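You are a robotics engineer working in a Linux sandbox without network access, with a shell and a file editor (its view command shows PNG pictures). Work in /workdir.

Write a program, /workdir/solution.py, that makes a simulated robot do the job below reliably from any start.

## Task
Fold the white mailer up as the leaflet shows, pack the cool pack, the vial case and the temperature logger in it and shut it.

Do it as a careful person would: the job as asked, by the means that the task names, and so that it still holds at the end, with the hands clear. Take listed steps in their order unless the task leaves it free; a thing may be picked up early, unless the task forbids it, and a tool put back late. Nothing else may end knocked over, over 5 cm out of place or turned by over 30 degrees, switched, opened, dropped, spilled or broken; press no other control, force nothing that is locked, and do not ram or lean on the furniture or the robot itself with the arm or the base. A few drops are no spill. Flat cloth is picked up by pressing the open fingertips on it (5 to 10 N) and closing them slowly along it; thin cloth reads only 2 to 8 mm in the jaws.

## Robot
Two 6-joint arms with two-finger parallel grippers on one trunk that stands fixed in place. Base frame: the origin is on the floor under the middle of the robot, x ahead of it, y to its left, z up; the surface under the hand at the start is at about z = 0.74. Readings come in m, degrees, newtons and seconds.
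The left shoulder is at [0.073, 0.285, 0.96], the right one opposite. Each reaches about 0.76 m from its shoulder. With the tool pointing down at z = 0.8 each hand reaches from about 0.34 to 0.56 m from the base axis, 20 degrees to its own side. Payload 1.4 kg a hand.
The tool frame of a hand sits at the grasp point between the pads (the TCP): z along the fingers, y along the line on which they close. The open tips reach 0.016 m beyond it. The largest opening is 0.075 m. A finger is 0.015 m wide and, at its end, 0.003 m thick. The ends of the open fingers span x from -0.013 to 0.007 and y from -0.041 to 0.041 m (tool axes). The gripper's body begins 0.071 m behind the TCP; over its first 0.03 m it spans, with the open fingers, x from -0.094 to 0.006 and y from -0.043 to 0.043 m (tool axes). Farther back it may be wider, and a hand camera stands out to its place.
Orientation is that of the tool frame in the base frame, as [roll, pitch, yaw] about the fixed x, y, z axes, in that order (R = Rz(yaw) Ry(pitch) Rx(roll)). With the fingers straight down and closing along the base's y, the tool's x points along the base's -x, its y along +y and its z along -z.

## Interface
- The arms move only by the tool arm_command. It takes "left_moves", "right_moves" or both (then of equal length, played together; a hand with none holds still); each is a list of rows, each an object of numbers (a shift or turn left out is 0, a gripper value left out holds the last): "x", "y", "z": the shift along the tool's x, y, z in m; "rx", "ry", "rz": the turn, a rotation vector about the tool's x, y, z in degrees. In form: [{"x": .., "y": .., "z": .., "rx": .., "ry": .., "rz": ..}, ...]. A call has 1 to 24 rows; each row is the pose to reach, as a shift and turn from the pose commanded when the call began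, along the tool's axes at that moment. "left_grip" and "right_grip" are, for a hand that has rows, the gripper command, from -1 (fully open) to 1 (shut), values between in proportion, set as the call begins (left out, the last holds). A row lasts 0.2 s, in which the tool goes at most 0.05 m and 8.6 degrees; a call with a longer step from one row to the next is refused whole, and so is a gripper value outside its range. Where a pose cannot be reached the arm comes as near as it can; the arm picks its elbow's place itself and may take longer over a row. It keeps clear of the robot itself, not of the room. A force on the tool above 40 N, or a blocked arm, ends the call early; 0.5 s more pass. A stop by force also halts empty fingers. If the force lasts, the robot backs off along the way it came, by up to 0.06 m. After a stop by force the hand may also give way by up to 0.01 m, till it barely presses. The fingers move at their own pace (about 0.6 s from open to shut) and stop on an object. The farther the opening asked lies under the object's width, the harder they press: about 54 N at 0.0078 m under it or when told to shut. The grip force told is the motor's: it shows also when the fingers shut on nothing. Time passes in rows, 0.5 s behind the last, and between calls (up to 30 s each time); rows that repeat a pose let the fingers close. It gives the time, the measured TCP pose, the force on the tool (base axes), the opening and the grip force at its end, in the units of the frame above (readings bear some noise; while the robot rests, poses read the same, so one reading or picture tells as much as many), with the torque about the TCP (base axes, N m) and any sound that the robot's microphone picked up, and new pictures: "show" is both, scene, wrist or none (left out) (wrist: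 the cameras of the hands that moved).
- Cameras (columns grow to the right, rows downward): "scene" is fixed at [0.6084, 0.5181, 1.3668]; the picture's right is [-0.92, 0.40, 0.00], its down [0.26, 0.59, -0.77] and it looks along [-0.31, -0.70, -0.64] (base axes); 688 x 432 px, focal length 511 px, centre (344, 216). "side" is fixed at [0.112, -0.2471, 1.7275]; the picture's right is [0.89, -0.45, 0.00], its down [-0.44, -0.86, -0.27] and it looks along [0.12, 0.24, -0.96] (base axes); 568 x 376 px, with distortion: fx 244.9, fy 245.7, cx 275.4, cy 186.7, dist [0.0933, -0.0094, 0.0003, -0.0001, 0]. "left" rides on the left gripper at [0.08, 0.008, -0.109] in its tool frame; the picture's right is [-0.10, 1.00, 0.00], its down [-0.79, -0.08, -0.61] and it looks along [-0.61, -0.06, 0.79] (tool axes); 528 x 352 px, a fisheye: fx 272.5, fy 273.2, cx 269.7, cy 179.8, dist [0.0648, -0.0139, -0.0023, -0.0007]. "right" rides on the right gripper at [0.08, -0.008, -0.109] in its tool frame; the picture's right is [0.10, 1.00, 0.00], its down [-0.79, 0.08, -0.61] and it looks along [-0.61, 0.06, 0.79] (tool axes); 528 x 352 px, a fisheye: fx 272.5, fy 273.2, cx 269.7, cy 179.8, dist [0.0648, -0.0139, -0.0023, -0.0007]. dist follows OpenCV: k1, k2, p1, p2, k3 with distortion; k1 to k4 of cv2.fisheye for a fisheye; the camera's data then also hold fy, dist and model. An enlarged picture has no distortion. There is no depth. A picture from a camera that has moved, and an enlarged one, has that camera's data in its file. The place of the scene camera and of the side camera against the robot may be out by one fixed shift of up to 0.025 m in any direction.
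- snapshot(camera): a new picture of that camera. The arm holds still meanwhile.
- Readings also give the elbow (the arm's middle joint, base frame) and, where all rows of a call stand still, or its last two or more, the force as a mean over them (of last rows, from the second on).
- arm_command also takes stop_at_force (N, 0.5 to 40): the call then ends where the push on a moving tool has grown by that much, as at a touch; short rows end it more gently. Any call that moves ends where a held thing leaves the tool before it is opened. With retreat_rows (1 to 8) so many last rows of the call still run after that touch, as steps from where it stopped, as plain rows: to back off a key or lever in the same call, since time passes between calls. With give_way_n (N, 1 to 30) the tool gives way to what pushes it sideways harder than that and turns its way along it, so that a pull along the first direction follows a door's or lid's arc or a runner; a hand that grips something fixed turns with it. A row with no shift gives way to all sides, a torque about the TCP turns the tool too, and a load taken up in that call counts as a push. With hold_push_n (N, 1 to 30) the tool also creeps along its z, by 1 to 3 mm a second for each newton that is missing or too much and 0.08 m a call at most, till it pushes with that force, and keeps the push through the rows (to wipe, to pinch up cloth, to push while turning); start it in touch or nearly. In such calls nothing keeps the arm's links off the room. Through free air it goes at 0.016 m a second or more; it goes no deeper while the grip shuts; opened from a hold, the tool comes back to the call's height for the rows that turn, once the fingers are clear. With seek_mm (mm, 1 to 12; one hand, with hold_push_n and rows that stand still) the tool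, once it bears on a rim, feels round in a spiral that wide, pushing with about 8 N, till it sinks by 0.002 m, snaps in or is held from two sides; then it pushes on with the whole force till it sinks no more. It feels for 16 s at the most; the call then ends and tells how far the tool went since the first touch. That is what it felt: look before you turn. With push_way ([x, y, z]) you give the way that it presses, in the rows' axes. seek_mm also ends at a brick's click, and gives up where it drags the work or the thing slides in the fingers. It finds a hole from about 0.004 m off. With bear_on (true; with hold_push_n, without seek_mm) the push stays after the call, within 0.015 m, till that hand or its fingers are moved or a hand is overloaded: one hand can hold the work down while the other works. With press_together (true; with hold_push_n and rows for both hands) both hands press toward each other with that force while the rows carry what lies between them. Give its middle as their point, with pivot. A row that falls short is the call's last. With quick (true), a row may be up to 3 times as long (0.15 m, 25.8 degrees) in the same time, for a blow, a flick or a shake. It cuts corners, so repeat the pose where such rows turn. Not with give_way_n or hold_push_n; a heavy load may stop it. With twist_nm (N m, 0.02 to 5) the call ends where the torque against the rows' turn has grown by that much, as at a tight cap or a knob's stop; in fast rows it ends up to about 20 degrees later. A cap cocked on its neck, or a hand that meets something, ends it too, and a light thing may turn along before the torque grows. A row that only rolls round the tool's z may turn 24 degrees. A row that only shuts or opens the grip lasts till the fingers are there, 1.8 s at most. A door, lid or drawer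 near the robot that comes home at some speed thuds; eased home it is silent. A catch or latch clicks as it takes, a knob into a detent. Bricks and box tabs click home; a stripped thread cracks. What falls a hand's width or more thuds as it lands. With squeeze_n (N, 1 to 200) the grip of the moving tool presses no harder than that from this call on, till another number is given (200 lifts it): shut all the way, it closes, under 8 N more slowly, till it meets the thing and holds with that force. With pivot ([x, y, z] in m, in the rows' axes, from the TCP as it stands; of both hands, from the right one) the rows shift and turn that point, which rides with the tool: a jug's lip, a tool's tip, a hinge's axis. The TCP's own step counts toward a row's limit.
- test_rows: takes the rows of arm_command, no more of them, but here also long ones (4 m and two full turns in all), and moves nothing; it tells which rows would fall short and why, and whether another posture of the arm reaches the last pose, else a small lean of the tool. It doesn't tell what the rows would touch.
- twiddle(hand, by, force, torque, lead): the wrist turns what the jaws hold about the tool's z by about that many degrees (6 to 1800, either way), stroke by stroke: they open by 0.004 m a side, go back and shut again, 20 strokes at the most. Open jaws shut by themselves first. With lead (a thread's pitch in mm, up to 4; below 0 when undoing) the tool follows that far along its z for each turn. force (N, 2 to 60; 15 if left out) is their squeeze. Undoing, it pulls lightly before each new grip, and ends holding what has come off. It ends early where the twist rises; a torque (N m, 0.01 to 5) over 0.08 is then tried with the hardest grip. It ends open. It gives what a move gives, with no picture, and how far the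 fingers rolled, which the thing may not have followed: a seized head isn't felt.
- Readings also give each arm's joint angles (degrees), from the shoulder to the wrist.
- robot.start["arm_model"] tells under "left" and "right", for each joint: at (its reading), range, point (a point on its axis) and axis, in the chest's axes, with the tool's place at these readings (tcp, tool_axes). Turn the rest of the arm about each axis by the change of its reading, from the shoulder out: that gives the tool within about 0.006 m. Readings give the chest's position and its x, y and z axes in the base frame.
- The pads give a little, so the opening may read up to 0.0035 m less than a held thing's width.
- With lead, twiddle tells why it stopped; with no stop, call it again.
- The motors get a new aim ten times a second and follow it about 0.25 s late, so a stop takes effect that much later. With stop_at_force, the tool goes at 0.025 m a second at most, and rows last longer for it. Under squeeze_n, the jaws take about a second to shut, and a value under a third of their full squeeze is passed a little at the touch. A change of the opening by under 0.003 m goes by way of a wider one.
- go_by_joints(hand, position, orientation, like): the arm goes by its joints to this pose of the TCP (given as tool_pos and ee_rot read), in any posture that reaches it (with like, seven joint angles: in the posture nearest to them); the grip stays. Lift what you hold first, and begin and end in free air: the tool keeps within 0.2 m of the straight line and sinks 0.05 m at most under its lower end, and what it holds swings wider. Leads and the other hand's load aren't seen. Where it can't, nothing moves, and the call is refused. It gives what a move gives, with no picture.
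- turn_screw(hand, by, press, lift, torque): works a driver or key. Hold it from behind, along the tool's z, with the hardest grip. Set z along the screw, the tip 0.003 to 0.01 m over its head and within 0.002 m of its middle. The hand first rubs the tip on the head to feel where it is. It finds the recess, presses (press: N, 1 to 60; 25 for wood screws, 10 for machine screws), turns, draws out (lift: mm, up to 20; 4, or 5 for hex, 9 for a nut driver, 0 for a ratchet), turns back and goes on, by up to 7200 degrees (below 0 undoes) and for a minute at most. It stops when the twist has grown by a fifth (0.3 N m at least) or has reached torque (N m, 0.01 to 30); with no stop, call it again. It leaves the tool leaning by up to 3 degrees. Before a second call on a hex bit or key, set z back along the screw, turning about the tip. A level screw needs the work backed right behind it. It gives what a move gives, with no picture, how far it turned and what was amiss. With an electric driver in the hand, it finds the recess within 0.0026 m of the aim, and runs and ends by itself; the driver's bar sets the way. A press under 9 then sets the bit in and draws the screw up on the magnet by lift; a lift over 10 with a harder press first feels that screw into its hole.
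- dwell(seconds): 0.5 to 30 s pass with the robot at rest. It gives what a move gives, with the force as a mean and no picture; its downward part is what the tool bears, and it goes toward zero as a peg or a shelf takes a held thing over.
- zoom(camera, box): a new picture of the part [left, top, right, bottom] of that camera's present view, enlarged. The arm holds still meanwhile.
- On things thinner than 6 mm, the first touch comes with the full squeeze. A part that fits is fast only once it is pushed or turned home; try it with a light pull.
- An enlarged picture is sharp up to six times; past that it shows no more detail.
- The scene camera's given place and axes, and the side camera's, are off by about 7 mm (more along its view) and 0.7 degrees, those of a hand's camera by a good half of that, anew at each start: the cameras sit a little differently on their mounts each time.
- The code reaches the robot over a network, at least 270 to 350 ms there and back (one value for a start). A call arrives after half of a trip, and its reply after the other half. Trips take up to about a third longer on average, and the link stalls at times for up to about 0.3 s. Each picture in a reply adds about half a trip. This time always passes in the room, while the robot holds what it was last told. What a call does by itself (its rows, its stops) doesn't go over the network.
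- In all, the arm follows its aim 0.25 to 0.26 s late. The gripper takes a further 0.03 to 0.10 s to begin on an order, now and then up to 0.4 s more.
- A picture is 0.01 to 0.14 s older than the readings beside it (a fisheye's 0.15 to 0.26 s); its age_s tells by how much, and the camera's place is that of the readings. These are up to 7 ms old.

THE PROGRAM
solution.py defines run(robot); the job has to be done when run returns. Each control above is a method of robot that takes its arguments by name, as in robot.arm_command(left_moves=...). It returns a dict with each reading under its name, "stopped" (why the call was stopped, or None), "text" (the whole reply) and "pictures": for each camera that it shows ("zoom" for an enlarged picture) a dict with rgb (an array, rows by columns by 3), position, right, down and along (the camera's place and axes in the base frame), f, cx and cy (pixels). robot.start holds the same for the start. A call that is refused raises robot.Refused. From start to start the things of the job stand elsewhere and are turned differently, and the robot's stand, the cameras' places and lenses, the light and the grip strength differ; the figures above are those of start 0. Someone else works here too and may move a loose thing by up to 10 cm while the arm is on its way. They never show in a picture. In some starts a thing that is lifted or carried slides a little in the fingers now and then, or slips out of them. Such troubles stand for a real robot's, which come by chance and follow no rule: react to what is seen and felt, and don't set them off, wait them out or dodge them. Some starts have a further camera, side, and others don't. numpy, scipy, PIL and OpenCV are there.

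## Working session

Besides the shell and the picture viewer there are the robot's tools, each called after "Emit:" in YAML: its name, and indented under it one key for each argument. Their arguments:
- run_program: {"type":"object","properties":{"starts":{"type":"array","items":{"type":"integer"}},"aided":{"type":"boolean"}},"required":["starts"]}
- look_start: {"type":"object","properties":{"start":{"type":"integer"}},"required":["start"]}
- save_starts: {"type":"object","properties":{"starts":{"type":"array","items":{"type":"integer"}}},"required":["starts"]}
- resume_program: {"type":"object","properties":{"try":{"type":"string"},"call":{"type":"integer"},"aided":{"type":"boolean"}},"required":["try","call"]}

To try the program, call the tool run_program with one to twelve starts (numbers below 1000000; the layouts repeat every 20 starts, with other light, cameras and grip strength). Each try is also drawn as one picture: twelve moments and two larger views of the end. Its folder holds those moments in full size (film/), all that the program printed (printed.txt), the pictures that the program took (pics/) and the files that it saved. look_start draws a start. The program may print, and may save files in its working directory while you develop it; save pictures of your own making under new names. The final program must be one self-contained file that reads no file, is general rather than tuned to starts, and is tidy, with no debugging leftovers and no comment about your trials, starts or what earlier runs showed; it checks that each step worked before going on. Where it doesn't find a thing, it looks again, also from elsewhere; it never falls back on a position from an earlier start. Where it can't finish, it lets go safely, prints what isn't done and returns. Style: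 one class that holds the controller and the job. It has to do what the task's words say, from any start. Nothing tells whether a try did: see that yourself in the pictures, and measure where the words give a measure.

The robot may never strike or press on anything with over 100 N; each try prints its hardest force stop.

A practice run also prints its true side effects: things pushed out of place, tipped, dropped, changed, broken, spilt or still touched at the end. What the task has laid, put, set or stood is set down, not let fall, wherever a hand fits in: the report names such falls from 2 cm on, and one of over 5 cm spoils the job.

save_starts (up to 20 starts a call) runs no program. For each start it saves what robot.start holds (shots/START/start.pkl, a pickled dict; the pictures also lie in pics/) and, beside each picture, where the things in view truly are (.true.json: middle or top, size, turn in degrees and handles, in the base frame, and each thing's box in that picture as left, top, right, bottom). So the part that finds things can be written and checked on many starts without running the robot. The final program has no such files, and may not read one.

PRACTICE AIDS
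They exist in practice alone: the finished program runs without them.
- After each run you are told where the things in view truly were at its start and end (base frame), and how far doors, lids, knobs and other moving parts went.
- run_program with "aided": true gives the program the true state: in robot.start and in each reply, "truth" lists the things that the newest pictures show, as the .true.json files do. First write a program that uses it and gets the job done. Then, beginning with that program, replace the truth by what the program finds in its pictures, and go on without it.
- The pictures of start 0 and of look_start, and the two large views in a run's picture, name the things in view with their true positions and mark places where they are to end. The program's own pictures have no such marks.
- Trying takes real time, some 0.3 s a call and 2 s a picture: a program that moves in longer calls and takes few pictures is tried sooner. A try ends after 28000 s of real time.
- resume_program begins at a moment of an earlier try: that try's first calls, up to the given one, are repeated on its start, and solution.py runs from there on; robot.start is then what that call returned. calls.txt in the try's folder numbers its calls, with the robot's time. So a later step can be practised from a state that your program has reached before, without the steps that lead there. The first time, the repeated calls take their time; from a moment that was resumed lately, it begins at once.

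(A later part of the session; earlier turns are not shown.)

```bash
cd /workdir; ls; wc -l src/*.py; cat build.sh; cat devwrap.py
```

```text
__pycache__
body.py
build.sh
cal9.pkl
calib.py
cam.py
check.py
dev.py
devwrap.py
ed.py
exp1.py
exp2.py
exp3.py
fake.py
gapinfo.py
geo.py
items.json
job.py
k1.py
k2.py
k3.py
k4.py
k5.py
kin.py
kpfit.py
last.sh
look.py
mail.py
main.py
model.py
pics
poses.json
q1.py
q10.py
q2.py
q3.py
q4.py
q5.py
q6.py
q7.py
q8.py
q9.py
rect.py
runs
s1.py
s2.py
s3.py
s4.py
s5.py
s6.py
s7.py
s8.py
shots
solution.py
src
start0
t1.py
t2.py
t3.py
t4.py
t5.py
t6.py
t7.py
t8.py
t9.py
top.py
top2.py
v
x9.pkl
  298 src/a_base.py
   67 src/b_course.py
  323 src/b_vision.py
  359 src/c_control.py
  253 src/d_items.py
  358 src/e_folds.py
   97 src/f_job.py
    4 src/z_run.py
 1759 total
#!/bin/bash
cat /workdir/src/[a-z]_*.py > /workdir/main.py
# logging subclass of the real program (development only)
import sys, pickle, json, os, time, traceback, inspect
sys.path.insert(0,'/workdir')
import numpy as np, cv2
import main
from main import *
np.set_printoptions(precision=1,suppress=True,linewidth=200)
SH={'front wall':'front','back wall':'back','lid':'lid','tuck flap':'tuck'}
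for s_ in HANDS:
    for n,k in (('front ear','front ear'),('back ear','back ear'),('outer wall','wall'),('wall top','top'),('inner wall','inner'),('lid wing','wing')): SH[s_+' '+n]=s_+' '+k
AB={'front':'F','back':'B','lid':'lid','tuck':'tuck'}
for s_ in HANDS:
    for n,k in (('front ear','fe'),('back ear','be'),('wall','o'),('top','t'),('inner','i'),('wing','w')): AB[s_+' '+n]=s_[0].upper()+k
PV={'front wall':(-51.5,0),'back wall':(51.5,0),'left outer wall':(0,93.4),'right outer wall':(0,-93.4)}
def read_truth(r):
    ang={}; items={}; P=[];Q=[]; yaw=None; extra=None
    for t in r.get('truth') or []:
        n=t['name']
        if 'now' in t and n[13:] in SH: ang[SH[n[13:]]]=t['now']
        if n=='white mailer': P.append((0,0));Q.append(t['centre'][:2]); yaw=np.radians(t['yaw']+90); extra=(round(t['centre'][2]*1000-741),t.get('tilt'))
        if n[13:] in PV and 'pivot' in t: P.append(PV[n[13:]]);Q.append(t['pivot'][:2])
        if n in ITEMS: items[n]=np.r_[np.array(t['centre'][:2])*1000,t['yaw']+90,t['centre'][2]*1000-740,t.get('tilt',0)]
    place=None
    if len(P)>1 or yaw is not None:
        P=np.array(P,float);Q=np.array(Q)*1000; p=P-P.mean(0); q=Q-Q.mean(0)
        if len(P)>2 or yaw is None: yaw=np.arctan2((p[:,0]*q[:,1]-p[:,1]*q[:,0]).sum(),(p*q).sum())
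        place=np.r_[Q.mean(0)-turn(UP,yaw)[:2,:2]@P.mean(0),np.degrees(yaw)]
    return place,ang,items,extra
class Counter:
    def __init__(s,robot,d): s.r=robot; s.d=d; s.start=robot.start; s.Refused=robot.Refused
    def __getattr__(s,name):
        f=getattr(s.r,name)
        def g(**a):
            r=f(**a); s.d.n+=1; s.d.seen(r); return r
        return g
def fmt(ang,thr=0.6): return ' '.join(f'{AB[k]}={v:.0f}' for k,v in ang.items() if abs(v)>thr)
class Dev(Packer):
    def __init__(s,robot,state=None):
        s.n=0; s.out=open('log.txt','w'); s.tplace=None; s.tang={}; s.titems={}; s.textra=None; s.fresh={}; s.gauge=np.eye(4); s.shown={}
        s.data=[]; s.shots=[]; s.t0=time.time(); s.ims=[]; s.states={}
        if state:
            s.robot=Counter(robot,s); s.reply=robot.start
            s.__dict__.update(pickle.load(open(f'/workdir/runs/{state[0]}/state.pkl','rb'))[state[1]]); s.seen(robot.start); s.load=None; s.attempt=0; s.adrift=getattr(s,"adrift",set())
        else: s.seen(robot.start); super().__init__(Counter(robot,s))
    def log(s,*a): print(*a,file=s.out,flush=True)
    def mark(s,name=''):
        skip=('robot','reply','out','data','shots','ims','states','t0','views')
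        s.states[s.n]=pickle.loads(pickle.dumps({k:v for k,v in s.__dict__.items() if k not in skip}))
        pickle.dump(s.states,open('state.pkl','wb')); s.log(f'== {s.n} {name} t={s.reply.get("t")} real={time.time()-s.t0:.0f}')
    def seen(s,r):
        p,a,i,e=read_truth(r); s.fresh=a
        if p is not None: s.tplace=p
        s.tang.update(a); s.titems.update(i); s.textra=e
    def true_place(s,p=None):
        M=s.gauge@on_table(s.tplace if p is None else p); return np.r_[M[:2,3],np.degrees(np.arctan2(M[1,0],M[0,0]))]
    def caller(s):
        names=[f.function+':'+str(f.lineno) for f in inspect.stack(0)[2:8] if f.function not in('play','move','settle','take_views','<listcomp>','<lambda>')]
        return names[0] if names else ''
    def send(s,rows,options):
        super().send(rows,options); r=s.reply; o=[]
        for h in rows[0]:
            a=s.arms[h]; e=apply(s.measured(h),a.way.point)-apply(a.way.pose,a.way.point); m=np.array([1,SIDE[h],1])
            o.append(f'{h[0]} {s.tip(h)} e{(e@s.box[:3,:3])*m}'+(f' F{(a.way.force@s.box[:3,:3])*m}' if a.way.force.any() else '')+(f' w{s.opening(h):.0f}' if s.opening(h)>0.5 else '')+(f' g{r[h+"_gripper_force"]:.0f}' if r[h+'_gripper_force']>2 and s.opening(h)>0.5 else ''))
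            s.data.append((s.n,h,a.sent,read_joints(r,h),a.way.force,r[h+'_wrist_force'],rows[-2][h][2] if len(rows)>1 else None))
        ch={k:v for k,v in s.fresh.items() if abs(v-s.shown.get(k,0))>1}; s.shown.update(ch)
        d=''
        if s.tplace is not None and s.place.any():
            dp=s.true_place()-s.place
            if np.abs(dp).max()>1.5: d=f'dp{dp}'
            if s.textra and (abs(s.textra[0])>2): d+=f' z{s.textra}'
        extra=[k+': '+str(v) for k,v in r.items() if not (k in('t','text','stopped','truth','pictures') or k.startswith(('left_','right_','chest')) or 'allow a turn' in k or 'stops so far' in k)]
        s.log(s.n,s.caller(),*o,'|',fmt(ch,-1),d,*extra)
    def view(s,hand):
        v=super().view(hand); p=s.reply['pictures'][hand]
        s.shots.append(dict(n=s.n,hand=hand,picture=p,joints=v.joints,camera=v.camera,tplace=s.tplace,gauge=s.gauge,tang=dict(s.tang),fresh=dict(s.fresh),titems=dict(s.titems),place=np.array(s.place),angles=dict(s.angles),who=s.caller()))
        return v
    def sight_blank(s,view,place):
        r=super().sight_blank(view,place)
        if r is None: s.log('  no sight',view.hand)
        return r
    def calibrate(s,views):
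        t=time.time(); s.log('coarse',s.place,'true',s.tplace)
        if not super().calibrate(views): s.log('NOT CALIBRATED'); return False
        for h,a in s.arms.items():
            x=a.errors; E=[]
            for seen in s.blank_sightings[-1][1]:
                if seen.hand==h:
                    A=s.box@seen.camera@np.linalg.inv(camera_mount(a)); B=tool_pose(a,seen.joints); E.append(np.r_[B[:3,3]-A[:3,3],apart(A,B)[1]])
            s.log(' ',h,np.degrees(x[:6]),x[6:9],np.degrees(x[9:12]),x[12:15],np.degrees(x[15:18]),round(x[18],2),'rms',np.sqrt(np.mean(np.square(E),0)),'tips',np.nanstd(s.fingertips[h],0).ravel())
        s.log('place',s.place,'true',s.tplace,f'{time.time()-t:.1f}s')
        if s.tplace is not None: s.gauge=s.box@np.linalg.inv(on_table(s.tplace))
        return True
    def sight_near(s,view,name):
        r=super().sight_near(view,name); s.log_items([name]); return r
    def find_items(s,views,names):
        super().find_items(views,names); s.log_items(names)
    def fit_state(s,views,expected):
        t=time.time(); f=super().fit_state(views,expected)
        def show(n):
            a=f.angles[n]; t=s.tang.get(n,0)
            return f"{AB[n]}={a:.0f}"+(f"/{t:.0f}{'' if n in s.fresh else '?'}" if abs(a-t)>2.5 else '')
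        s.log('  look',f.place,'err',f.place-s.true_place() if s.tplace is not None else '',f'sh {f.share:.2f} {time.time()-t:.0f}s',*[show(n) for n in HINGES if max(abs(f.angles[n]),abs(s.tang.get(n,0)))>2.5],*(['amiss',[AB.get(n,n) for n in f.amiss]] if f.amiss else []))
        s.shots[-1].update(expected=expected,fit=f)
        return f
    def look(s,*a,**k):
        r=super().look(*a,**k); s.mark('look'); return r
    def clear_hands(s):
        s.log('  clear_hands',sys.exc_info()[1]); super().clear_hands()
    def log_items(s,names):
        for n in names:
            t=s.true_place(s.titems[n][:3]) if n in s.titems else None; e=None
            if t is not None and n in s.items: e=s.items[n]-t; e[2]=(e[2]+90)%180-90
            s.log('  item',n,s.items.get(n),'err',e)
    def map_table(s,views):
        super().map_table(views); s.log('near',s.near,'far',s.far,'left',s.left); cv2.imwrite('room.png',np.clip(s.room[::-1,::-1]*3+(s.room[::-1,::-1]>0)*60,0,255).astype(np.uint8))
    def save(s):
        pickle.dump(s.data,open('data.pkl','wb')); pickle.dump(s.shots,open('shots.pkl','wb')); s.mark('end')
    def guarded(s,f):
        try: f()
        except Exception: s.log(traceback.format_exc())
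        s.save()

def find_state(robot):
    import glob,re
    t=robot.start['t']
    if t<1: return None
    for f in sorted(glob.glob('/workdir/runs/*/log.txt'))[::-1]:
        for n,tt in re.findall(r'^== (\d+) .* t=([\d.]+) ',open(f).read(),re.M):
            if abs(float(tt)-t)<0.05: return f.split('/')[-2],int(n)
    raise Exception('no state for t=%s'%t)
def run_all(robot,only=None):
    state=find_state(robot); d=Dev(robot,state); d.log('state',state)
    def job():
        steps=[d.prepare,d.lift_lid,d.pry_walls,d.raise_walls,d.turn_ears,d.lock_sides,d.pack_all,d.turn_flaps,d.shut]
        if state: steps=steps[5 if max(d.angles[h+' wall'] for h in HANDS)>30 else 4 if d.angles['back']>70 else 1:]
        for step in steps:
            step(); d.mark(step.__name__); d.save()
            if step.__name__==only: break
    d.guarded(job)
```

```bash
cd /workdir; cat src/a_base.py src/b_course.py
```

```text
"""Folds a flat mailer box, packs three things in it and shuts it.

Lengths are in mm, forces in N, angles in degrees (joint angles in radians). The mailer's frame has its
origin in the middle of the base, with u toward the lid, v to the left and w up.

Both arms are calibrated against the flat blank with their own cameras. A model of the hinged card is
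fitted to new pictures before and after each step. Pushes come from the softness of the joints: the
command is laid beyond the contact by as much as gives the wanted force.
"""
import itertools
from collections import namedtuple
from types import SimpleNamespace

import cv2
import numpy as np
from scipy.optimize import least_squares
from scipy.spatial.transform import Rotation

HANDS = ("left", "right")
SIDE = {"left": 1, "right": -1}
OTHER = {"left": "right", "right": "left"}
WALLS = ("back", "front")
U, V, UP = np.eye(3)
TABLE = 740.0  # the calibration puts the table top at this height
OPEN = 75.0
FINGERTIP = np.array([-1, 0, 16.0])  # the middle of the shut fingers' end, in tool axes

JOINTS = [0, 1, 3, 4, 5, 6]  # the third reading is no joint
STIFFNESS = np.array([80, 80, 80, 10, 10, 10]) * 1000.0  # N mm per radian
FLEX = np.array([0.03, 0.03, 0.03, 0.13, 0.13, 0.13])  # share of a joint's give that its reading misses
DROOP = np.array([0, 12, 12, 85, 60, 0]) * 1e-6  # unread bend under the hand's weight, per mm of lever
# Spread of an arm's errors: joint zeros, shift and turn of its base, shift and turn of its camera, droop.
ARM_SPREAD = np.r_[[0.01] * 3, [0.04] * 3, [3] * 3, [0.006] * 3, 3, 3, 6, [0.007] * 3, 0.3]

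Way = namedtuple("Way", "pose force point")  # tool pose, push, and the tool's point that pushes
Panel = namedtuple("Panel", "parent hinge outward outline")


# ---------------------------------------------------------------- geometry

def cos(angle):
    return np.cos(np.radians(angle))


def sin(angle):
    return np.sin(np.radians(angle))


def ray(angle):
    return np.array([cos(angle), sin(angle)])


def unit(vector):
    return np.asarray(vector, float) / np.linalg.norm(vector)


def turn(axis, radians):
    k = np.array([[0, -axis[2], axis[1]], [axis[2], 0, -axis[0]], [-axis[1], axis[0], 0]])
    return np.eye(3) + np.sin(radians) * k + (1 - np.cos(radians)) * k @ k


def rotvec(rotation):
    return Rotation.from_matrix(rotation).as_rotvec()


def pose(position, rotation=np.eye(3)):
    result = np.eye(4)
    result[:3, :3], result[:3, 3] = rotation, position
    return result


def small_pose(six):
    return pose(six[:3], Rotation.from_rotvec(six[3:]).as_matrix())


def on_table(place):
    """The pose of a thing at (x, y, yaw)."""
    return pose((place[0], place[1], TABLE), turn(UP, np.radians(place[2])))


def apply(frame, points):
    return np.asarray(points, float) @ frame[:3, :3].T + frame[:3, 3]


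def unapply(frame, points):
    return (np.asarray(points, float) - frame[:3, 3]) @ frame[:3, :3]


def axes(z, x):
    """The orientation with this z axis and with its x axis as near to x as can be."""
    z = unit(z)
    x = unit(x - z * (z @ x))
    return np.stack([x, np.cross(z, x), z], 1)


def tilt(front=0.0, out=0.0):
    """The direction of fingers whose hand leans toward the robot and to its own side."""
    return np.array([np.tan(np.radians(front)), -np.tan(np.radians(out)), -1.0])


def apart(a, b):
    """Distance and angle between two poses."""
    return np.linalg.norm(a[:3, 3] - b[:3, 3]), np.degrees(np.linalg.norm(rotvec(a[:3, :3].T @ b[:3, :3])))


def between(a, b, share):
    rotation = Rotation.from_rotvec(share * rotvec(a.pose[:3, :3].T @ b.pose[:3, :3])).as_matrix()
    position, force, point = (p + (q - p) * share for p, q in
                              ((a.pose[:3, 3], b.pose[:3, 3]), (a.force, b.force), (a.point, b.point)))
    return Way(pose(position, a.pose[:3, :3] @ rotation), force, point)


def grid(*ranges):
    return np.stack(np.meshgrid(*ranges, indexing="ij"), -1).reshape(-1, len(ranges))


# ---------------------------------------------------------------- arms

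def make_arm(start, hand):
    model = start["arm_model"][hand]
    chest = 1000 * np.array([0, 0, start["chest position"][2]])
    arm = SimpleNamespace(
        zero=np.radians(model["at"])[JOINTS], limits=np.radians(model["range"])[JOINTS],
        points=1000 * np.array(model["point"])[JOINTS] + chest, axes=[unit(model["axis"][j]) for j in JOINTS],
        tool=pose(1000 * np.array(model["tcp"]) + chest, axes(model["tool_axes"][2], model["tool_axes"][0])),
        errors=np.zeros(len(ARM_SPREAD)), width=OPEN)
    arm.sent = arm.joints = read_joints(start, hand)
    picture = start["pictures"][hand]
    camera = pose(1000 * np.array(picture["position"]), axes(picture["along"], picture["right"]))
    arm.mount = np.linalg.inv(chain(arm, arm.joints)[0]) @ camera
    arm.way = Way(tool_pose(arm, arm.joints), np.zeros(3), np.zeros(3))
    return arm


def read_joints(reply, hand):
    return np.radians(reply[hand + "_joint angles"])[JOINTS]


def chain(arm, joints):
    """The tool pose by the robot's own model, and a point and the direction of each joint axis."""
    frame, points, directions = np.eye(4), [], []
    for point, axis, angle in zip(arm.points, arm.axes, joints - arm.zero):
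        points.append(apply(frame, point))
        directions.append(frame[:3, :3] @ axis)
        rotation = turn(axis, angle)
        frame = frame @ pose(point - rotation @ point, rotation)
    return frame @ arm.tool, np.array(points), np.array(directions)


def levers(arm, joints, point):
    """How a point of the tool moves for each joint, per radian."""
    tool, points, directions = chain(arm, joints)
    return np.cross(directions, apply(tool, point) - points)


def unread(arm, joints):
    """What the joints are truly turned by beyond their readings."""
    return arm.errors[:6] - (1 + arm.errors[18]) * DROOP * levers(arm, joints, (-40, 0, -110))[:, 2]


def tool_pose(arm, joints):
    return small_pose(arm.errors[6:12]) @ chain(arm, joints + unread(arm, joints))[0]


def camera_mount(arm):
    return arm.mount @ small_pose(arm.errors[12:18])


def solve_joints(arm, goal, seed):
    """The readings at which the tool truly has this pose, and by how much they miss it."""
    goal = np.linalg.inv(small_pose(arm.errors[6:12])) @ goal
    joints = seed + unread(arm, seed)
    for _ in range(25):
        tool, points, directions = chain(arm, joints)
        miss = np.r_[goal[:3, 3] - tool[:3, 3], 200 * rotvec(goal[:3, :3] @ tool[:3, :3].T)]
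        if np.linalg.norm(miss) < 0.02:
            break
        jacobian = np.vstack([np.cross(directions, tool[:3, 3] - points).T, 200 * directions.T])
        step = np.linalg.solve(jacobian.T @ jacobian + 10 * np.eye(6), jacobian.T @ miss)
        joints = joints + step * min(1, 0.3 / np.abs(step).max())
        joints[2] = max(joints[2], 0.5)  # keeps the elbow bent
    return joints - unread(arm, joints - arm.errors[:6]), np.linalg.norm(miss)


def spare_turn(arm, joints):
    """How far the joints are from the nearest of their limits."""
    return np.degrees(min((joints - arm.limits[:, 0]).min(), (arm.limits[:, 1] - joints).min()))


def finger_points():
    """Points on the shut fingers, in tool axes from their tip."""
    points = []
    for back in np.arange(0, 70, 2.0):
        thick = np.interp(back, [0, 28, 68], [3, 7, 24])
        for x in np.linspace(np.interp(back, [0, 50, 60, 70], [-7, -52, -69, -94]), 6, 12):
            points += [(x, thick, -back), (x, -thick, -back)]
    return np.array(points)


FINGERS = finger_points()
# Balls round the hand in tool axes: the rail's corners, the camera and the wrist.
HAND_BALLS = np.array([(x, y, z, 0) for x in (-95, 6) for y in (-43, 43) for z in (-54, -84)]
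                      + [(89, 0, -121, 24), (-44, 0, -115, 32), (-44, 0, -170, 32)], float)
PLATFORM = np.array([(-140, -430, 800), (150, 430, 855)])  # the corners of the plate that carries the arms


# ---------------------------------------------------------------- the mailer's shape

def mailer_panels():
    """The panels of the flat blank; each hangs on its parent by a crease through `hinge`."""
    def mirrored(half):
        return np.vstack([half, (np.array(half) * [1, -1])[::-1]])

    notch = [(-110, 0) + 10.5 * ray(a) for a in (15, 45, 70, 90)]
    corner = [(241, 56) + 22 * ray(a) for a in (90, 67.5, 45, 22.5, 0)]
    ear = np.array([(108.5, 90), (107, 113), (93, 138), (59, 138), (55, 134.5), (55, 90)])
    wing = [(113.5, 82.3), (114.5, 90), (119, 100), (127, 110), (138, 120), (155.5, 132.5), (186.5, 132.5),
            (204, 82.3)]
    panels = {
        "base": Panel(None, None, None, mirrored([(-51.5, 93.4), (51.5, 93.4)])),
        "front": Panel("base", -51.5 * U, -U, mirrored(notch + [(-110, 91), (-51.5, 91)])),
        "back": Panel("base", 51.5 * U, U, mirrored([(51.5, 91), (110.4, 91)])),
        "lid": Panel("back", 110.4 * U, U, mirrored([(110.4, 82.3), (210, 82.3)])),
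        "tuck": Panel("lid", 210 * U, U, mirrored([(210, 78)] + corner))}
    for hand, side in SIDE.items():
        for name, parent, hinge, outline in (
                ("front ear", "front", 90, ear * [-1, 1]),
                ("back ear", "back", 90, ear),
                ("wing", "lid", 82.3, wing),
                ("wall", "base", 93.4, [(-52.7, 93.4), (-52.7, 152.4), (52.7, 152.4), (52.7, 93.4)]),
                ("top", hand + " wall", 152.4, [(-48.3, 152.4), (-48.3, 159), (48.3, 159), (48.3, 152.4)]),
                ("inner", hand + " top", 159, [(-48, 159), (-45.7, 216.5), (-10, 216.5), (-8, 219.5), (8, 219.5),
                                               (10, 216.5), (45.7, 216.5), (48, 159)])):
            panels[f"{hand} {name}"] = Panel(parent, hinge * side * V, side * V, np.array(outline) * [1, side])
    return panels


PANELS = mailer_panels()
HINGES = list(PANELS)[1:]


def panel_raster():
    raster = np.zeros((600, 600), np.uint8)
    for number, panel in enumerate(PANELS.values()):
        cv2.fillPoly(raster, [np.round(16 * (panel.outline + 300)).astype(np.int32)], number + 1, shift=4)
    return raster.astype(int) - 1


RASTER = panel_raster()


def panel_at(flat):
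    """The number of the panel at these points of the flat blank, or -1."""
    cell = np.clip(np.round(flat[..., :2] + 300), 0, 599).astype(int)
    return RASTER[cell[..., 1], cell[..., 0]]


def rim_samples():
    """Points along all edges of the panels: panel, place, outward normal and whether the card is cut there."""
    numbers, points, normals = [], [], []
    for number, panel in enumerate(PANELS.values()):
        ends = list(zip(panel.outline, np.roll(panel.outline, -1, 0)))
        sense = np.sign(sum(a[0] * b[1] - a[1] * b[0] for a, b in ends))
        for a, b in ends:
            length, along = np.linalg.norm(b - a), unit(b - a)
            for s in np.linspace(3, length - 3, max(2, int(length / 5))) if length > 8 else ():
                numbers.append(number)
                points.append([*(a + s * along), 1.5])
                normals.append([sense * along[1], -sense * along[0], 0])
    points, normals = np.array(points), np.array(normals)
    return SimpleNamespace(panel=np.array(numbers), point=points, normal=normals,
                           cut=panel_at(points + 1.8 * normals) < 0)


RIM = rim_samples()


def panel_frames(angles):
    """For each panel, what takes its points from the flat blank to the folded mailer."""
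    frames = {"base": np.eye(4)}
    for name in HINGES:
        parent, hinge, outward, _ = PANELS[name]
        rotation, hinge = turn((outward[1], -outward[0], 0), np.radians(angles[name])), hinge + 1.5 * UP
        frames[name] = frames[parent] @ pose(hinge - rotation @ hinge, rotation)
    return np.array(list(frames.values()))


def folded(frames, numbers, flat):
    return np.einsum("nij,nj->ni", frames[numbers, :3, :3], flat) + frames[numbers, :3, 3]


def first_hit(frames, eye, points):
    """The share of the way from the eye to each point at which the card is met (inf where it isn't)."""
    start = (eye - frames[:, None, :3, 3]) @ frames[:, :3, :3]
    step = (points - eye) @ frames[:, :3, :3]
    share = (1.5 - start[..., 2]) / (step[..., 2] + 1e-9)
    met = panel_at(start[..., :2] + share[..., None] * step[..., :2]) == np.arange(len(frames))[:, None]
    return np.where(met & (share > 0), share, np.inf).min(0)


# ---------------------------------------------------------------- the courses of the folds

# A flap is pushed round a point of its crease, from `flat` through `raised`, by fingers whose x axis is near x.
# They touch it within its length and under its top, begin with `force` and end within `slack` of the goal. They
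# follow a slip along the flap beyond `slip`. A row of the course gives for an angle the fingertips' distance from
# the crease, the hand's lean (as for tilt), the hardest push, a push toward the crease, and the next stride.
Fold = namedtuple("Fold", "crease flat raised x length top force slack slip course")
FRONT_WALL = Fold(np.array([-51.5, 28, 1.5]), -U, UP, V, 59, 99, 4.5, 2, 4,
                  [(20, 57, 30, 18, 8, 1.5, 20), (45, 57, 32, 18, 8, 0, 20), (80, 47, 33, 18, 8, 0, 20),
                   (130, 47, 33, 18, 8, 0, 20), (140, 47, 33, 18, 28, 0, 20)])
BACK_WALL = Fold(np.array([51.5, 50, 1.5]), U, UP, -U, 211, 6, 2, 1.5, 99,
                 [(40, 105, 16, 58, 3, 0.7, 20), (90, 85, 0, 58, 3.5, 0, 18), (105, 70, 0, 58, 5, 0, 15),
                  (130, 52, 3, 26, 8, -0.5, 10), (140, 50, 5, 20, 28, -1.5, 9)])
BACK_EAR_START = Fold(np.array([51.5, 90, 18]), V, -U, 0.1 * V - U, 48, 48, 1.2, 5, 99,
                      [(30, 37, 0, 54, 4, 0, 35), (100, 37, 18, 54, 4, 0, 35)])
BACK_EAR = Fold(np.array([51.5, 90, 22]), V, -U, V, 48, 48, 1, 3, 99,
                [(35, 37, 22, 45, 3, 0, 35), (100, 37, 30, 33, 3, 0, 35)])
FRONT_EAR = Fold(np.array([-51.5, 90, 16]), V, U, V, 48, 48, 1.2, 3, 99,
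                 [(0, 38, 18, 32, 4, 0, 35), (50, 38, 16, 39, 4, 0, 35), (120, 38, 0, 40, 3, 0, 35)])
WING = Fold(None, V, -U, -UP, 50, 999, 2.8, 8, 99, [(0, 39, 0, 68, 5, 0, 22)])
PRY_PUSH = 22.0
PRY_VARIANTS = ((0.42, 3), (0.3, 0), (0.42, 6), (0.18, 0))  # the outer finger's share of the push, and extra squeeze
EAR_ANGLE = 72
WALL_TOP = np.array([93.4, 60.5])  # v and w of an upright side wall's upper crease
# Rolling a side over: the top strip's angle, the finger's distance from it, the hand's lean, the push and the drag.
# A push close to the narrow strip folds that strip; one farther out would fold the inner wall alone.
ROLLING = ((20, 8, 42, 7, 0), (40, 8, 42, 7, 1), (60, 10, 42, 6, 2), (80, 12, 38, 6, 3), (95, 14, 32, 6, 3.5),
           (105, 16, 25, 6, 3.5))
SLOTS = {"vial case": (-10, 0), "cool pack": (38, 7), "temperature logger": (-50, -7)}  # v, and the hand's roll
# Shutting the lid: its angle from flat, the tuck flap's angle, the front finger's distance from the flap's crease,
# the hand's lean and the jaws' width. Narrowed, the jaws also bear on the lid's back.
SHUTTING = ((86, 58, 34, 12, 50), (95, 68, 34, 7, 50), (108, 76, 34, 3, 50), (120, 84, 34, 0, 50),
            (130, 90, 34, 0, 45.5), (137, 99, 32, 5, 45.5), (143, 107, 30, 10, 41), (149, 111, 29, 15, 41),
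            (156, 109, 27, 19, 41), (163, 105, 25, 22, 41))


def course(fold, angle):
    angles, *columns = np.transpose(fold.course)
    return [np.interp(angle, angles, column) for column in columns]


def heading(fold, angle):
    return fold.flat * cos(angle) + fold.raised * sin(angle)


def lid_point(lid, back, distance=99.6):
    """The u and w of a point on the lid, by the lid's and the back wall's angles from flat."""
    return (51.5, 1.5) + 59 * ray(back) + distance * ray(lid)


def tuck_push(lid, tuck, radius, back, lean=None):
    """Where the front finger bears on the tuck flap, and the push that holds both creases at these angles.

    With the hand's lean given, the rear finger bears on the lid as well.
    """
    hinge, edge = lid_point(lid, back, 0), lid_point(lid, back)
    outside = ray(lid + tuck - 90)
    spot = edge + radius * ray(lid + tuck) + 1.5 * outside
    moments = np.clip([3.3 * (tuck - 51), 12 * (lid - 88)], 0, [160, 170])  # N mm
    if lean is None:
        return spot, np.linalg.solve([(spot - pivot)[::-1] * (-1, 1) for pivot in (edge, hinge)], moments)
    front = moments[0] / radius
    width = (1.5 - (spot - hinge) @ ray(lid - 90)) / (ray(lean) @ ray(lid - 90))
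    rear = (moments[1] - front * (radius + 99.6 * cos(tuck))) / ((spot + width * ray(lean) - hinge) @ ray(lid))
    return spot, -front * outside - max(rear, 0) * ray(lid - 90)
```

```bash
cd /workdir; cat src/b_vision.py
```

```text
# ---------------------------------------------------------------- pictures

def make_view(picture, hand, joints, camera):
    """A hand camera's picture with its lens, its pose and the maps that the fits work on."""
    rgb = cv2.GaussianBlur(picture["rgb"].astype(np.float32), (0, 0), 0.7) + 2
    smooth = cv2.GaussianBlur(rgb, (0, 0), 1.0)
    bottom = smooth[int(0.72 * len(rgb)):].reshape(-1, 3)
    fingers = bottom[bottom[:, 1] < np.percentile(bottom[:, 1], 40)].mean(0)  # they are grey
    dark = smooth.max(2) < 0.42 * np.percentile(rgb[..., 1], 90)
    dark = cv2.dilate(cv2.morphologyEx(dark.astype(np.uint8), cv2.MORPH_OPEN, np.ones((7, 7))), np.ones((5, 5)))
    hsv = cv2.cvtColor(np.clip(smooth * fingers.mean() / fingers, 0, 255).astype(np.uint8), cv2.COLOR_RGB2HSV)
    green = np.log(smooth[..., 1] / smooth[..., 0] * fingers[0] / fingers[1])
    card = (dark == 0) * np.clip((0.065 - green) / 0.03, -1, 1)  # card 1, table -1
    dark[:int(0.35 * len(rgb))] = 0  # the fingers don't reach up there
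    usable = (dark == 0) & (hsv[..., 1] < 100)
    usable[:3] = usable[-3:] = usable[:, :3] = usable[:, -3:] = False
    return SimpleNamespace(
        hand=hand, joints=joints, camera=camera, rgb=rgb, hsv=hsv, lens=np.r_[picture["dist"][::-1], 1],
        focal=np.array([picture["f"], picture["fy"]]), centre=np.array([picture["cx"], picture["cy"]]),
        red=rgb[..., 0].copy(), usable=usable.astype(np.float32), card=(usable * card).astype(np.float32))


def project(view, points, camera=None):
    seen = unapply(view.camera if camera is None else camera, points)
    radius = np.hypot(seen[..., 0], seen[..., 1]) + 1e-9
    angle = np.minimum(np.arctan2(radius, seen[..., 2]), 1.35)
    return seen[..., :2] * (angle * np.polyval(view.lens, angle ** 2) / radius)[..., None] * view.focal + view.centre


def sight_lines(view, pixels):
    """The directions of pixels in the camera's axes."""
    flat = (np.asarray(pixels, float) - view.centre) / view.focal
    radius = angle = np.linalg.norm(flat, axis=-1, keepdims=True) + 1e-9
    for _ in range(12):
        angle = radius / np.polyval(view.lens, angle ** 2)
    return np.concatenate([flat / radius * np.sin(angle), np.cos(angle)], -1)


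def on_level(view, pixels, height):
    """Where pixels lie on the level at this height over the table."""
    lines = sight_lines(view, pixels) @ view.camera[:3, :3].T
    eye = view.camera[:3, 3]
    return eye + lines * (TABLE + height - eye[2]) / np.minimum(lines[..., 2:], -1e-3)


def sample(image, pixels):
    rows = pixels.astype(np.float32).reshape(-1, pixels.shape[-2], 2)
    return cv2.remap(image, rows, None, cv2.INTER_LINEAR).reshape(pixels.shape[:-1])


def fingertip_points():
    """The corners of the open fingers that the hand's camera sees as their tips."""
    return np.array([[5.5, side * (OPEN / 2 + 1.5), 15] for side in (-1, 1)])


def find_fingertip(view, guess):
    left, top = int(guess[0]) - 32, int(guess[1]) - 25
    patch = cv2.resize(view.rgb[top:top + 60, left:left + 64, 1], None, fx=4, fy=4, interpolation=cv2.INTER_CUBIC)
    level = (np.percentile(patch[-40:], 15) + np.percentile(patch[:60], 30)) / 2
    for _ in range(2):
        mask = cv2.morphologyEx((patch < level).astype(np.uint8), cv2.MORPH_OPEN,
                                cv2.getStructuringElement(cv2.MORPH_ELLIPSE, (9, 9)))
        labels = cv2.connectedComponents(mask)[1]
        rows, columns = np.nonzero(labels == np.bincount(labels[-1], minlength=2)[1:].argmax() + 1)
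        if not len(rows) or not 20 < rows.min() < 210:
            return np.full(2, np.nan)
        row, column = rows.min(), columns[rows < rows.min() + 10].mean()
        near = patch[:, max(0, int(column) - 5):int(column) + 5]
        behind, finger = np.median(near[row - 20:row - 8]), np.median(near[row + 10:row + 24])
        if behind < 1.6 * finger:
            return np.full(2, np.nan)
        level = (behind + finger) / 2
    return np.array([left + (column + 0.5) / 4 - 0.5, top + row / 4 - 0.5])


# ---------------------------------------------------------------- finding the mailer

def search_mailer(views, place, angles, reach, swing):
    """The place within reach and swing where the shape covers most card and is ringed by most table."""
    frames, probes = panel_frames(angles), []
    for view in views:
        eye = unapply(on_table(place), view.camera[:3, 3])
        inner, outer = (np.vstack([folded(frames, RIM.panel, RIM.point + d * RIM.normal)[k::3]
                                   for k, d in enumerate(depths)]) for depths in ((-4, -12, -25), (4, 10, 20)))
        inner = inner[np.isfinite(first_hit(frames, eye, inner))]
        outer = outer[np.isinf(first_hit(frames, eye, outer))]
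        inner, outer = (points[np.linspace(0, len(points) - 1, 150).astype(int)] for points in (inner, outer))
        probes.append(np.vstack([inner, outer]))

    def scores(places):
        total = 0
        for view, points in zip(views, probes):
            c, s = cos(places[:, 2:]), sin(places[:, 2:])
            world = np.stack([places[:, :1] + c * points[:, 0] - s * points[:, 1],
                              places[:, 1:2] + s * points[:, 0] + c * points[:, 1], 0 * c + points[:, 2] + TABLE], -1)
            total = total + sample(view.card, project(view, world)) @ np.repeat([1, -1], 150) / 300 / len(views)
        return total

    best = np.array([place], float)
    for step, twist in ((20, 9), (7, 3), (2.5, 1)):
        shifts = step * np.arange(-(reach // step), reach // step + 1)
        turns = twist * np.arange(-(swing // twist), swing // twist + 1)
        places = (best[:, None] + grid(shifts, shifts, turns)).reshape(-1, 3)
        score = np.concatenate([scores(part) for part in np.array_split(places, len(places) // 1000 + 1)])
        best, reach, swing = places[np.argsort(-score)[:3]], step, twist
    return best[0], score.max()


def visible_rim(view, camera, place, frames):
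    """Which rim samples show as an edge, and where they lie on the face that is turned to the camera."""
    eye = unapply(on_table(place), camera[:3, 3])
    facing = np.sign([unapply(frame, eye)[2] - 1.5 for frame in frames])
    flat = RIM.point + 1.5 * facing[RIM.panel, None] * UP
    hidden = first_hit(frames, eye, folded(frames, RIM.panel, flat)) < 0.997
    backed = np.isfinite(first_hit(frames, eye, folded(frames, RIM.panel, flat + 4 * RIM.normal)))
    return ~hidden & (RIM.cut | ~backed), flat


def rim_pixels(view, camera, place, frames, numbers, flat):
    return project(view, apply(on_table(place), folded(frames, numbers, flat)), camera)


def measure_rim(view, camera, place, frames, reach):
    """Looks across each visible rim sample for the drop in brightness at the card's edge."""
    shown, flat = visible_rim(view, camera, place, frames)
    here, beyond, along = (rim_pixels(view, camera, place, frames, RIM.panel, flat + step)
                           for step in (0, RIM.normal, np.cross(RIM.normal, UP)))
    normal = (along - here)[:, ::-1] * [1, -1]
    normal /= np.linalg.norm(normal, axis=1, keepdims=True) + 1e-9
    normal *= np.sign(np.sum(normal * (beyond - here), 1))[:, None]
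    steps = np.arange(-reach - 1, reach + 1.01, 0.5)
    across = here[:, None] + normal[:, None] * steps[:, None]
    profile = sample(view.red, across)
    drop = (profile[:, :-2] - profile[:, 2:]) / (profile.max(1, keepdims=True) + 1)
    peak = drop[:, 1:-1].argmax(1) + 1
    before, top, after = (drop[np.arange(len(peak)), peak + k] for k in (-1, 0, 1))
    offset = steps[peak + 1] + 0.5 * np.clip(0.5 * (before - after) / (before - 2 * top + after - 1e-9), -1, 1)
    shown &= sample(view.usable, across).min(1) > 0.5
    return SimpleNamespace(shown=shown, flat=flat, pixel=here + normal * offset[:, None], normal=normal, drop=top)


def fit_mailer(views, place, angles, place_spread, hinge_spread, camera_spread, reaches):
    """Fits the place, the hinges named in hinge_spread and each camera's pose to the card's edges."""
    free = list(hinge_spread)
    first = np.r_[place, [angles[name] for name in free], np.zeros(6 * len(views))]
    scale = np.r_[[place_spread] * 3, list(hinge_spread.values()), np.tile(np.repeat(camera_spread, 3), len(views))]

    def unpack(x):
        bent = {**angles, **dict(zip(free, x[3:]))}
        cameras = [view.camera @ small_pose(six * np.repeat([1, np.pi / 180], 3))
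                   for view, six in zip(views, x[3 + len(free):].reshape(-1, 6))]
        return bent, panel_frames(bent), cameras

    def misses(x):
        _, frames, cameras = unpack(x)
        return np.concatenate([
            np.sum((rim_pixels(view, camera, x[:3], frames, RIM.panel, rim.flat) - rim.pixel) * rim.normal, 1)
            for view, camera, rim in zip(views, cameras, rims)])

    x = first.copy()
    for reach in reaches:
        _, frames, cameras = unpack(x)
        rims = [measure_rim(view, camera, x[:3], frames, reach) for view, camera in zip(views, cameras)]
        shown = np.concatenate([rim.shown for rim in rims])
        trust = shown * np.concatenate([(rim.drop > 0.04) * np.where(RIM.cut, 1, 0.3) for rim in rims])
        miss = misses(x)
        jacobian = np.stack([(misses(x + 0.01 * step) - miss) / 0.01 for step in np.eye(len(x))], 1)
        step = np.zeros(len(x))
        for _ in range(5):
            weight = trust / (1 + ((miss + jacobian @ step) / (0.25 * reach)) ** 2) ** 2
            information = (jacobian.T * weight) @ jacobian + np.diag(scale ** -2.0)
            step = -np.linalg.solve(information, (jacobian.T * weight) @ miss + (x - first) / scale ** 2)
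        x += step
    met = (trust > 0) & (np.abs(miss + jacobian @ step) < 1)
    shown, met = (np.bincount(np.tile(RIM.panel, len(views)), mask, len(PANELS)) for mask in (shown, met))
    bent, _, cameras = unpack(x)
    return SimpleNamespace(place=x[:3], angles=bent, cameras=cameras, covariance=np.linalg.inv(information),
                           met=met.sum(), share=met.sum() / max(shown.sum(), 1),
                           amiss=[name for name, k, n in zip(PANELS, met, shown) if k < 0.45 * n - 2])


def edge_map(view):
    """For each pixel and each of twelve directions, how much speaks for an edge that runs that way."""
    logs = np.log(view.rgb)
    slopes = [np.stack([cv2.Sobel(channel, cv2.CV_32F, *order, scale=1 / 8) for order in ((1, 0), (0, 1))], -1)
              for channel in (logs[..., 0] / 0.035, (logs[..., 1] - logs[..., 0]) / 0.016)]
    maps = []
    for angle in range(0, 180, 15):
        line = np.zeros((7, 7), np.float32)
        columns, rows = np.round(3 + np.outer(ray(angle), np.linspace(-3, 3, 13))).astype(int)
        np.add.at(line, (rows, columns), 1 / 13)
        along, across = (np.hypot(*(cv2.filter2D(slope @ ray(a).astype(np.float32), -1, line) for slope in slopes))
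                         for a in (angle, angle + 90))
        strength = np.maximum(across - 2 * along, 0) ** 2
        maps.append((cv2.GaussianBlur(strength / (1 + strength), (0, 0), 0.7) - 0.2) * view.usable)
    return np.stack(maps, -1)


def add_evidence(view, place, near, far):
    """Adds the edge map, and sight lines that meet card (1) or don't (-1), to a view of the mailer."""
    pixels = grid(*(np.arange(4, size, 7) for size in view.red.shape[::-1]))
    eye, lines = view.camera[:3, 3], sight_lines(view, pixels) @ view.camera[:3, :3].T
    x, y, _ = on_level(view, pixels, 0).T
    labels = view.card[pixels[:, 1], pixels[:, 0]]
    labels = np.where((x > near + 10) & (x < far - 10) & (np.abs(y - place[1]) < 300), labels, np.minimum(labels, 0))
    close = np.linalg.norm(np.cross(lines, apply(on_table(place), (40, 0, 40)) - eye), axis=1) < 280
    kept = close & (np.abs(labels) > 0.3)
    view.edges, view.probes, view.labels = edge_map(view), eye + 100 * lines[kept], labels[kept]


def agreement(views, place, angles):
    """How well the mailer in this shape and place explains the edges and the card in the pictures."""
    frames, box, total = panel_frames(angles), on_table(place), 0
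    for view in views:
        shown, flat = visible_rim(view, view.camera, place, frames)
        here, along = (rim_pixels(view, view.camera, place, frames, RIM.panel[shown], (flat + step)[shown])
                       for step in (0, 5 * np.cross(RIM.normal, UP)))
        run = along - here
        directions = np.round(np.degrees(np.arctan2(run[:, 1], run[:, 0])) / 15).astype(int) % 12
        columns, rows = np.clip(np.round(here), 0, np.array(view.red.shape[::-1]) - 1).astype(int).T
        covered = np.isfinite(first_hit(frames, unapply(box, view.camera[:3, 3]), unapply(box, view.probes)))
        total += view.edges[rows, columns, directions] @ np.linalg.norm(run, axis=1) + 2 * covered @ view.labels
    return total


SCANS = {"back": (-3, 130, 1.6), "lid": (-36, 100, 2), "front": (-3, 130, 3), "tuck": (-20, 110, 4),
         "wall": (-3, 100, 2), "inner": (-4, 130, 3), "ear": (-60, 130, 4), "wing": (-30, 130, 4)}


def scan_hinges(views, place, angles, names):
    """Turns each of these hinges through its range, and leaves it where the pictures agree best."""
    for kind, span in SCANS.items():
        for name in (name for name in HINGES if name in names and name.endswith(kind)):
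            trials = [angles] + [{**angles, name: angle} for angle in np.arange(*span)]
            angles = max(trials, key=lambda trial: agreement(views, place, trial) + 8 * (trial is angles))
    return angles


def fit_shape(views, place, angles, changed):
    """The mailer's place and shape from a guess in which the changed hinges may be far out."""
    place, _ = search_mailer(views, place, angles, 120, 27)
    doubtful = set(changed)
    for _ in range(3):
        place = fit_mailer(views, place, angles, 10, {}, (1, 0.25), (6, 4, 3)).place
        before, angles = angles, scan_hinges(views, place, angles, doubtful)
        spread = {name: (4 if name in doubtful else 1.5) for name in HINGES}
        fit = fit_mailer(views, place, angles, 10, spread, (1, 0.25), (6, 4, 3, 2))
        place, angles = fit.place, fit.angles
        jumped = {name for name in HINGES if abs(angles[name] - before[name]) > 10}
        if not jumped and doubtful.issuperset(fit.amiss):
            break
        doubtful |= {*fit.amiss, *(PANELS[name].parent for name in fit.amiss)}
        if jumped:
            place, _ = search_mailer(views, place, angles, 40, 9)
    fit.score = agreement(views, place, angles)
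    return fit


# ---------------------------------------------------------------- finding the things to pack

ITEMS = {  # length, width and height; range of hue
    "cool pack": SimpleNamespace(size=np.array([72, 44, 17.0]), hue=(97, 114)),
    "vial case": SimpleNamespace(size=np.array([70, 36, 18.0]), hue=(18, 32)),
    "temperature logger": SimpleNamespace(size=np.array([58, 28, 16.0]), hue=(5, 16))}
PACKING_LEAN = 30  # keeps the hand clear of the upright lid
COMPASS = ray(np.arange(0, 360, 15.0))


def item_corners(size, place, lift=0.0):
    return apply(on_table(place), grid([-0.5, 0.5], [-0.5, 0.5], [0, 1]) * size + lift * UP)


def colour_patches(view, item):
    """The outlines of the patches that have an item's colour."""
    mask = cv2.inRange(view.hsv, (item.hue[0], 115, 35), (item.hue[1], 255, 255))
    mask = cv2.morphologyEx(mask, cv2.MORPH_CLOSE, np.ones((5, 5)))
    outlines = cv2.findContours(mask, cv2.RETR_EXTERNAL, cv2.CHAIN_APPROX_NONE)[0]
    return [outline[:, 0].astype(float) for outline in outlines if cv2.contourArea(cv2.convexHull(outline)) > 60]


def sight_item(view, item):
    """Fits the item's block to each patch of its colour that is wholly in view."""
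    sightings = []
    for outline in colour_patches(view, item):
        centre = on_level(view, outline.mean(0), item.size[2] / 2)
        distance = np.linalg.norm(centre - view.camera[:3, 3])
        edge = np.r_[outline.min(0), view.red.shape[::-1] - outline.max(0)].min()
        if distance > 800 or edge < 3:
            continue
        extent = (outline @ COMPASS).max(0) + 0.5

        def misses(place):
            return (project(view, item_corners(item.size, place)) @ COMPASS).max(0) - extent

        fit = min((least_squares(misses, [*centre[:2], yaw], max_nfev=20) for yaw in (0, 60, 120)),
                  key=lambda result: result.cost)
        miss = np.sqrt(np.mean(fit.fun ** 2)) * distance / view.focal[0]
        if miss < 4:
            sightings.append(SimpleNamespace(place=fit.x, miss=miss, distance=distance))
    return sightings


def make_grasp(name, yaw, lean=PACKING_LEAN, roll=0, skew=0):
    """The tool's pose against a thing that it holds by its sides, and the widths that go with it."""
    rotation = turn(UP, np.radians(yaw + skew)) @ axes(tilt(lean, roll), -U)
    length, width = ITEMS[name].size[[1, 0] if yaw % 180 else [0, 1]]
    opening = min(OPEN, width + 26 + abs(skew) / 2)
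    height = 3 + 6.5 * abs(sin(lean)) + width / 2 * abs(sin(roll))
    return SimpleNamespace(tool=pose(height * UP - rotation @ FINGERTIP, rotation), width=width, opening=opening, yaw=yaw)


def packing_grasps(name):
    return [make_grasp(name, yaw) for yaw in (0, 180)]


def any_grasps(name):
    """All grasps of a thing, the surest first."""
    yaws = (0, 180, 90, 270) if ITEMS[name].size[0] < OPEN - 12 else (0, 180)
    choices = itertools.product(yaws, (PACKING_LEAN, 15, 0, 42, -12), (0, -7, 7, -14, 14), (0, -12, 12, -24, 24))
    return [make_grasp(name, *choice) for choice in
            sorted(choices, key=lambda c: c[0] % 180 / 60 + abs(c[1] - PACKING_LEAN) / 60 + abs(c[2]) / 8 + abs(c[3]) / 12)]
```

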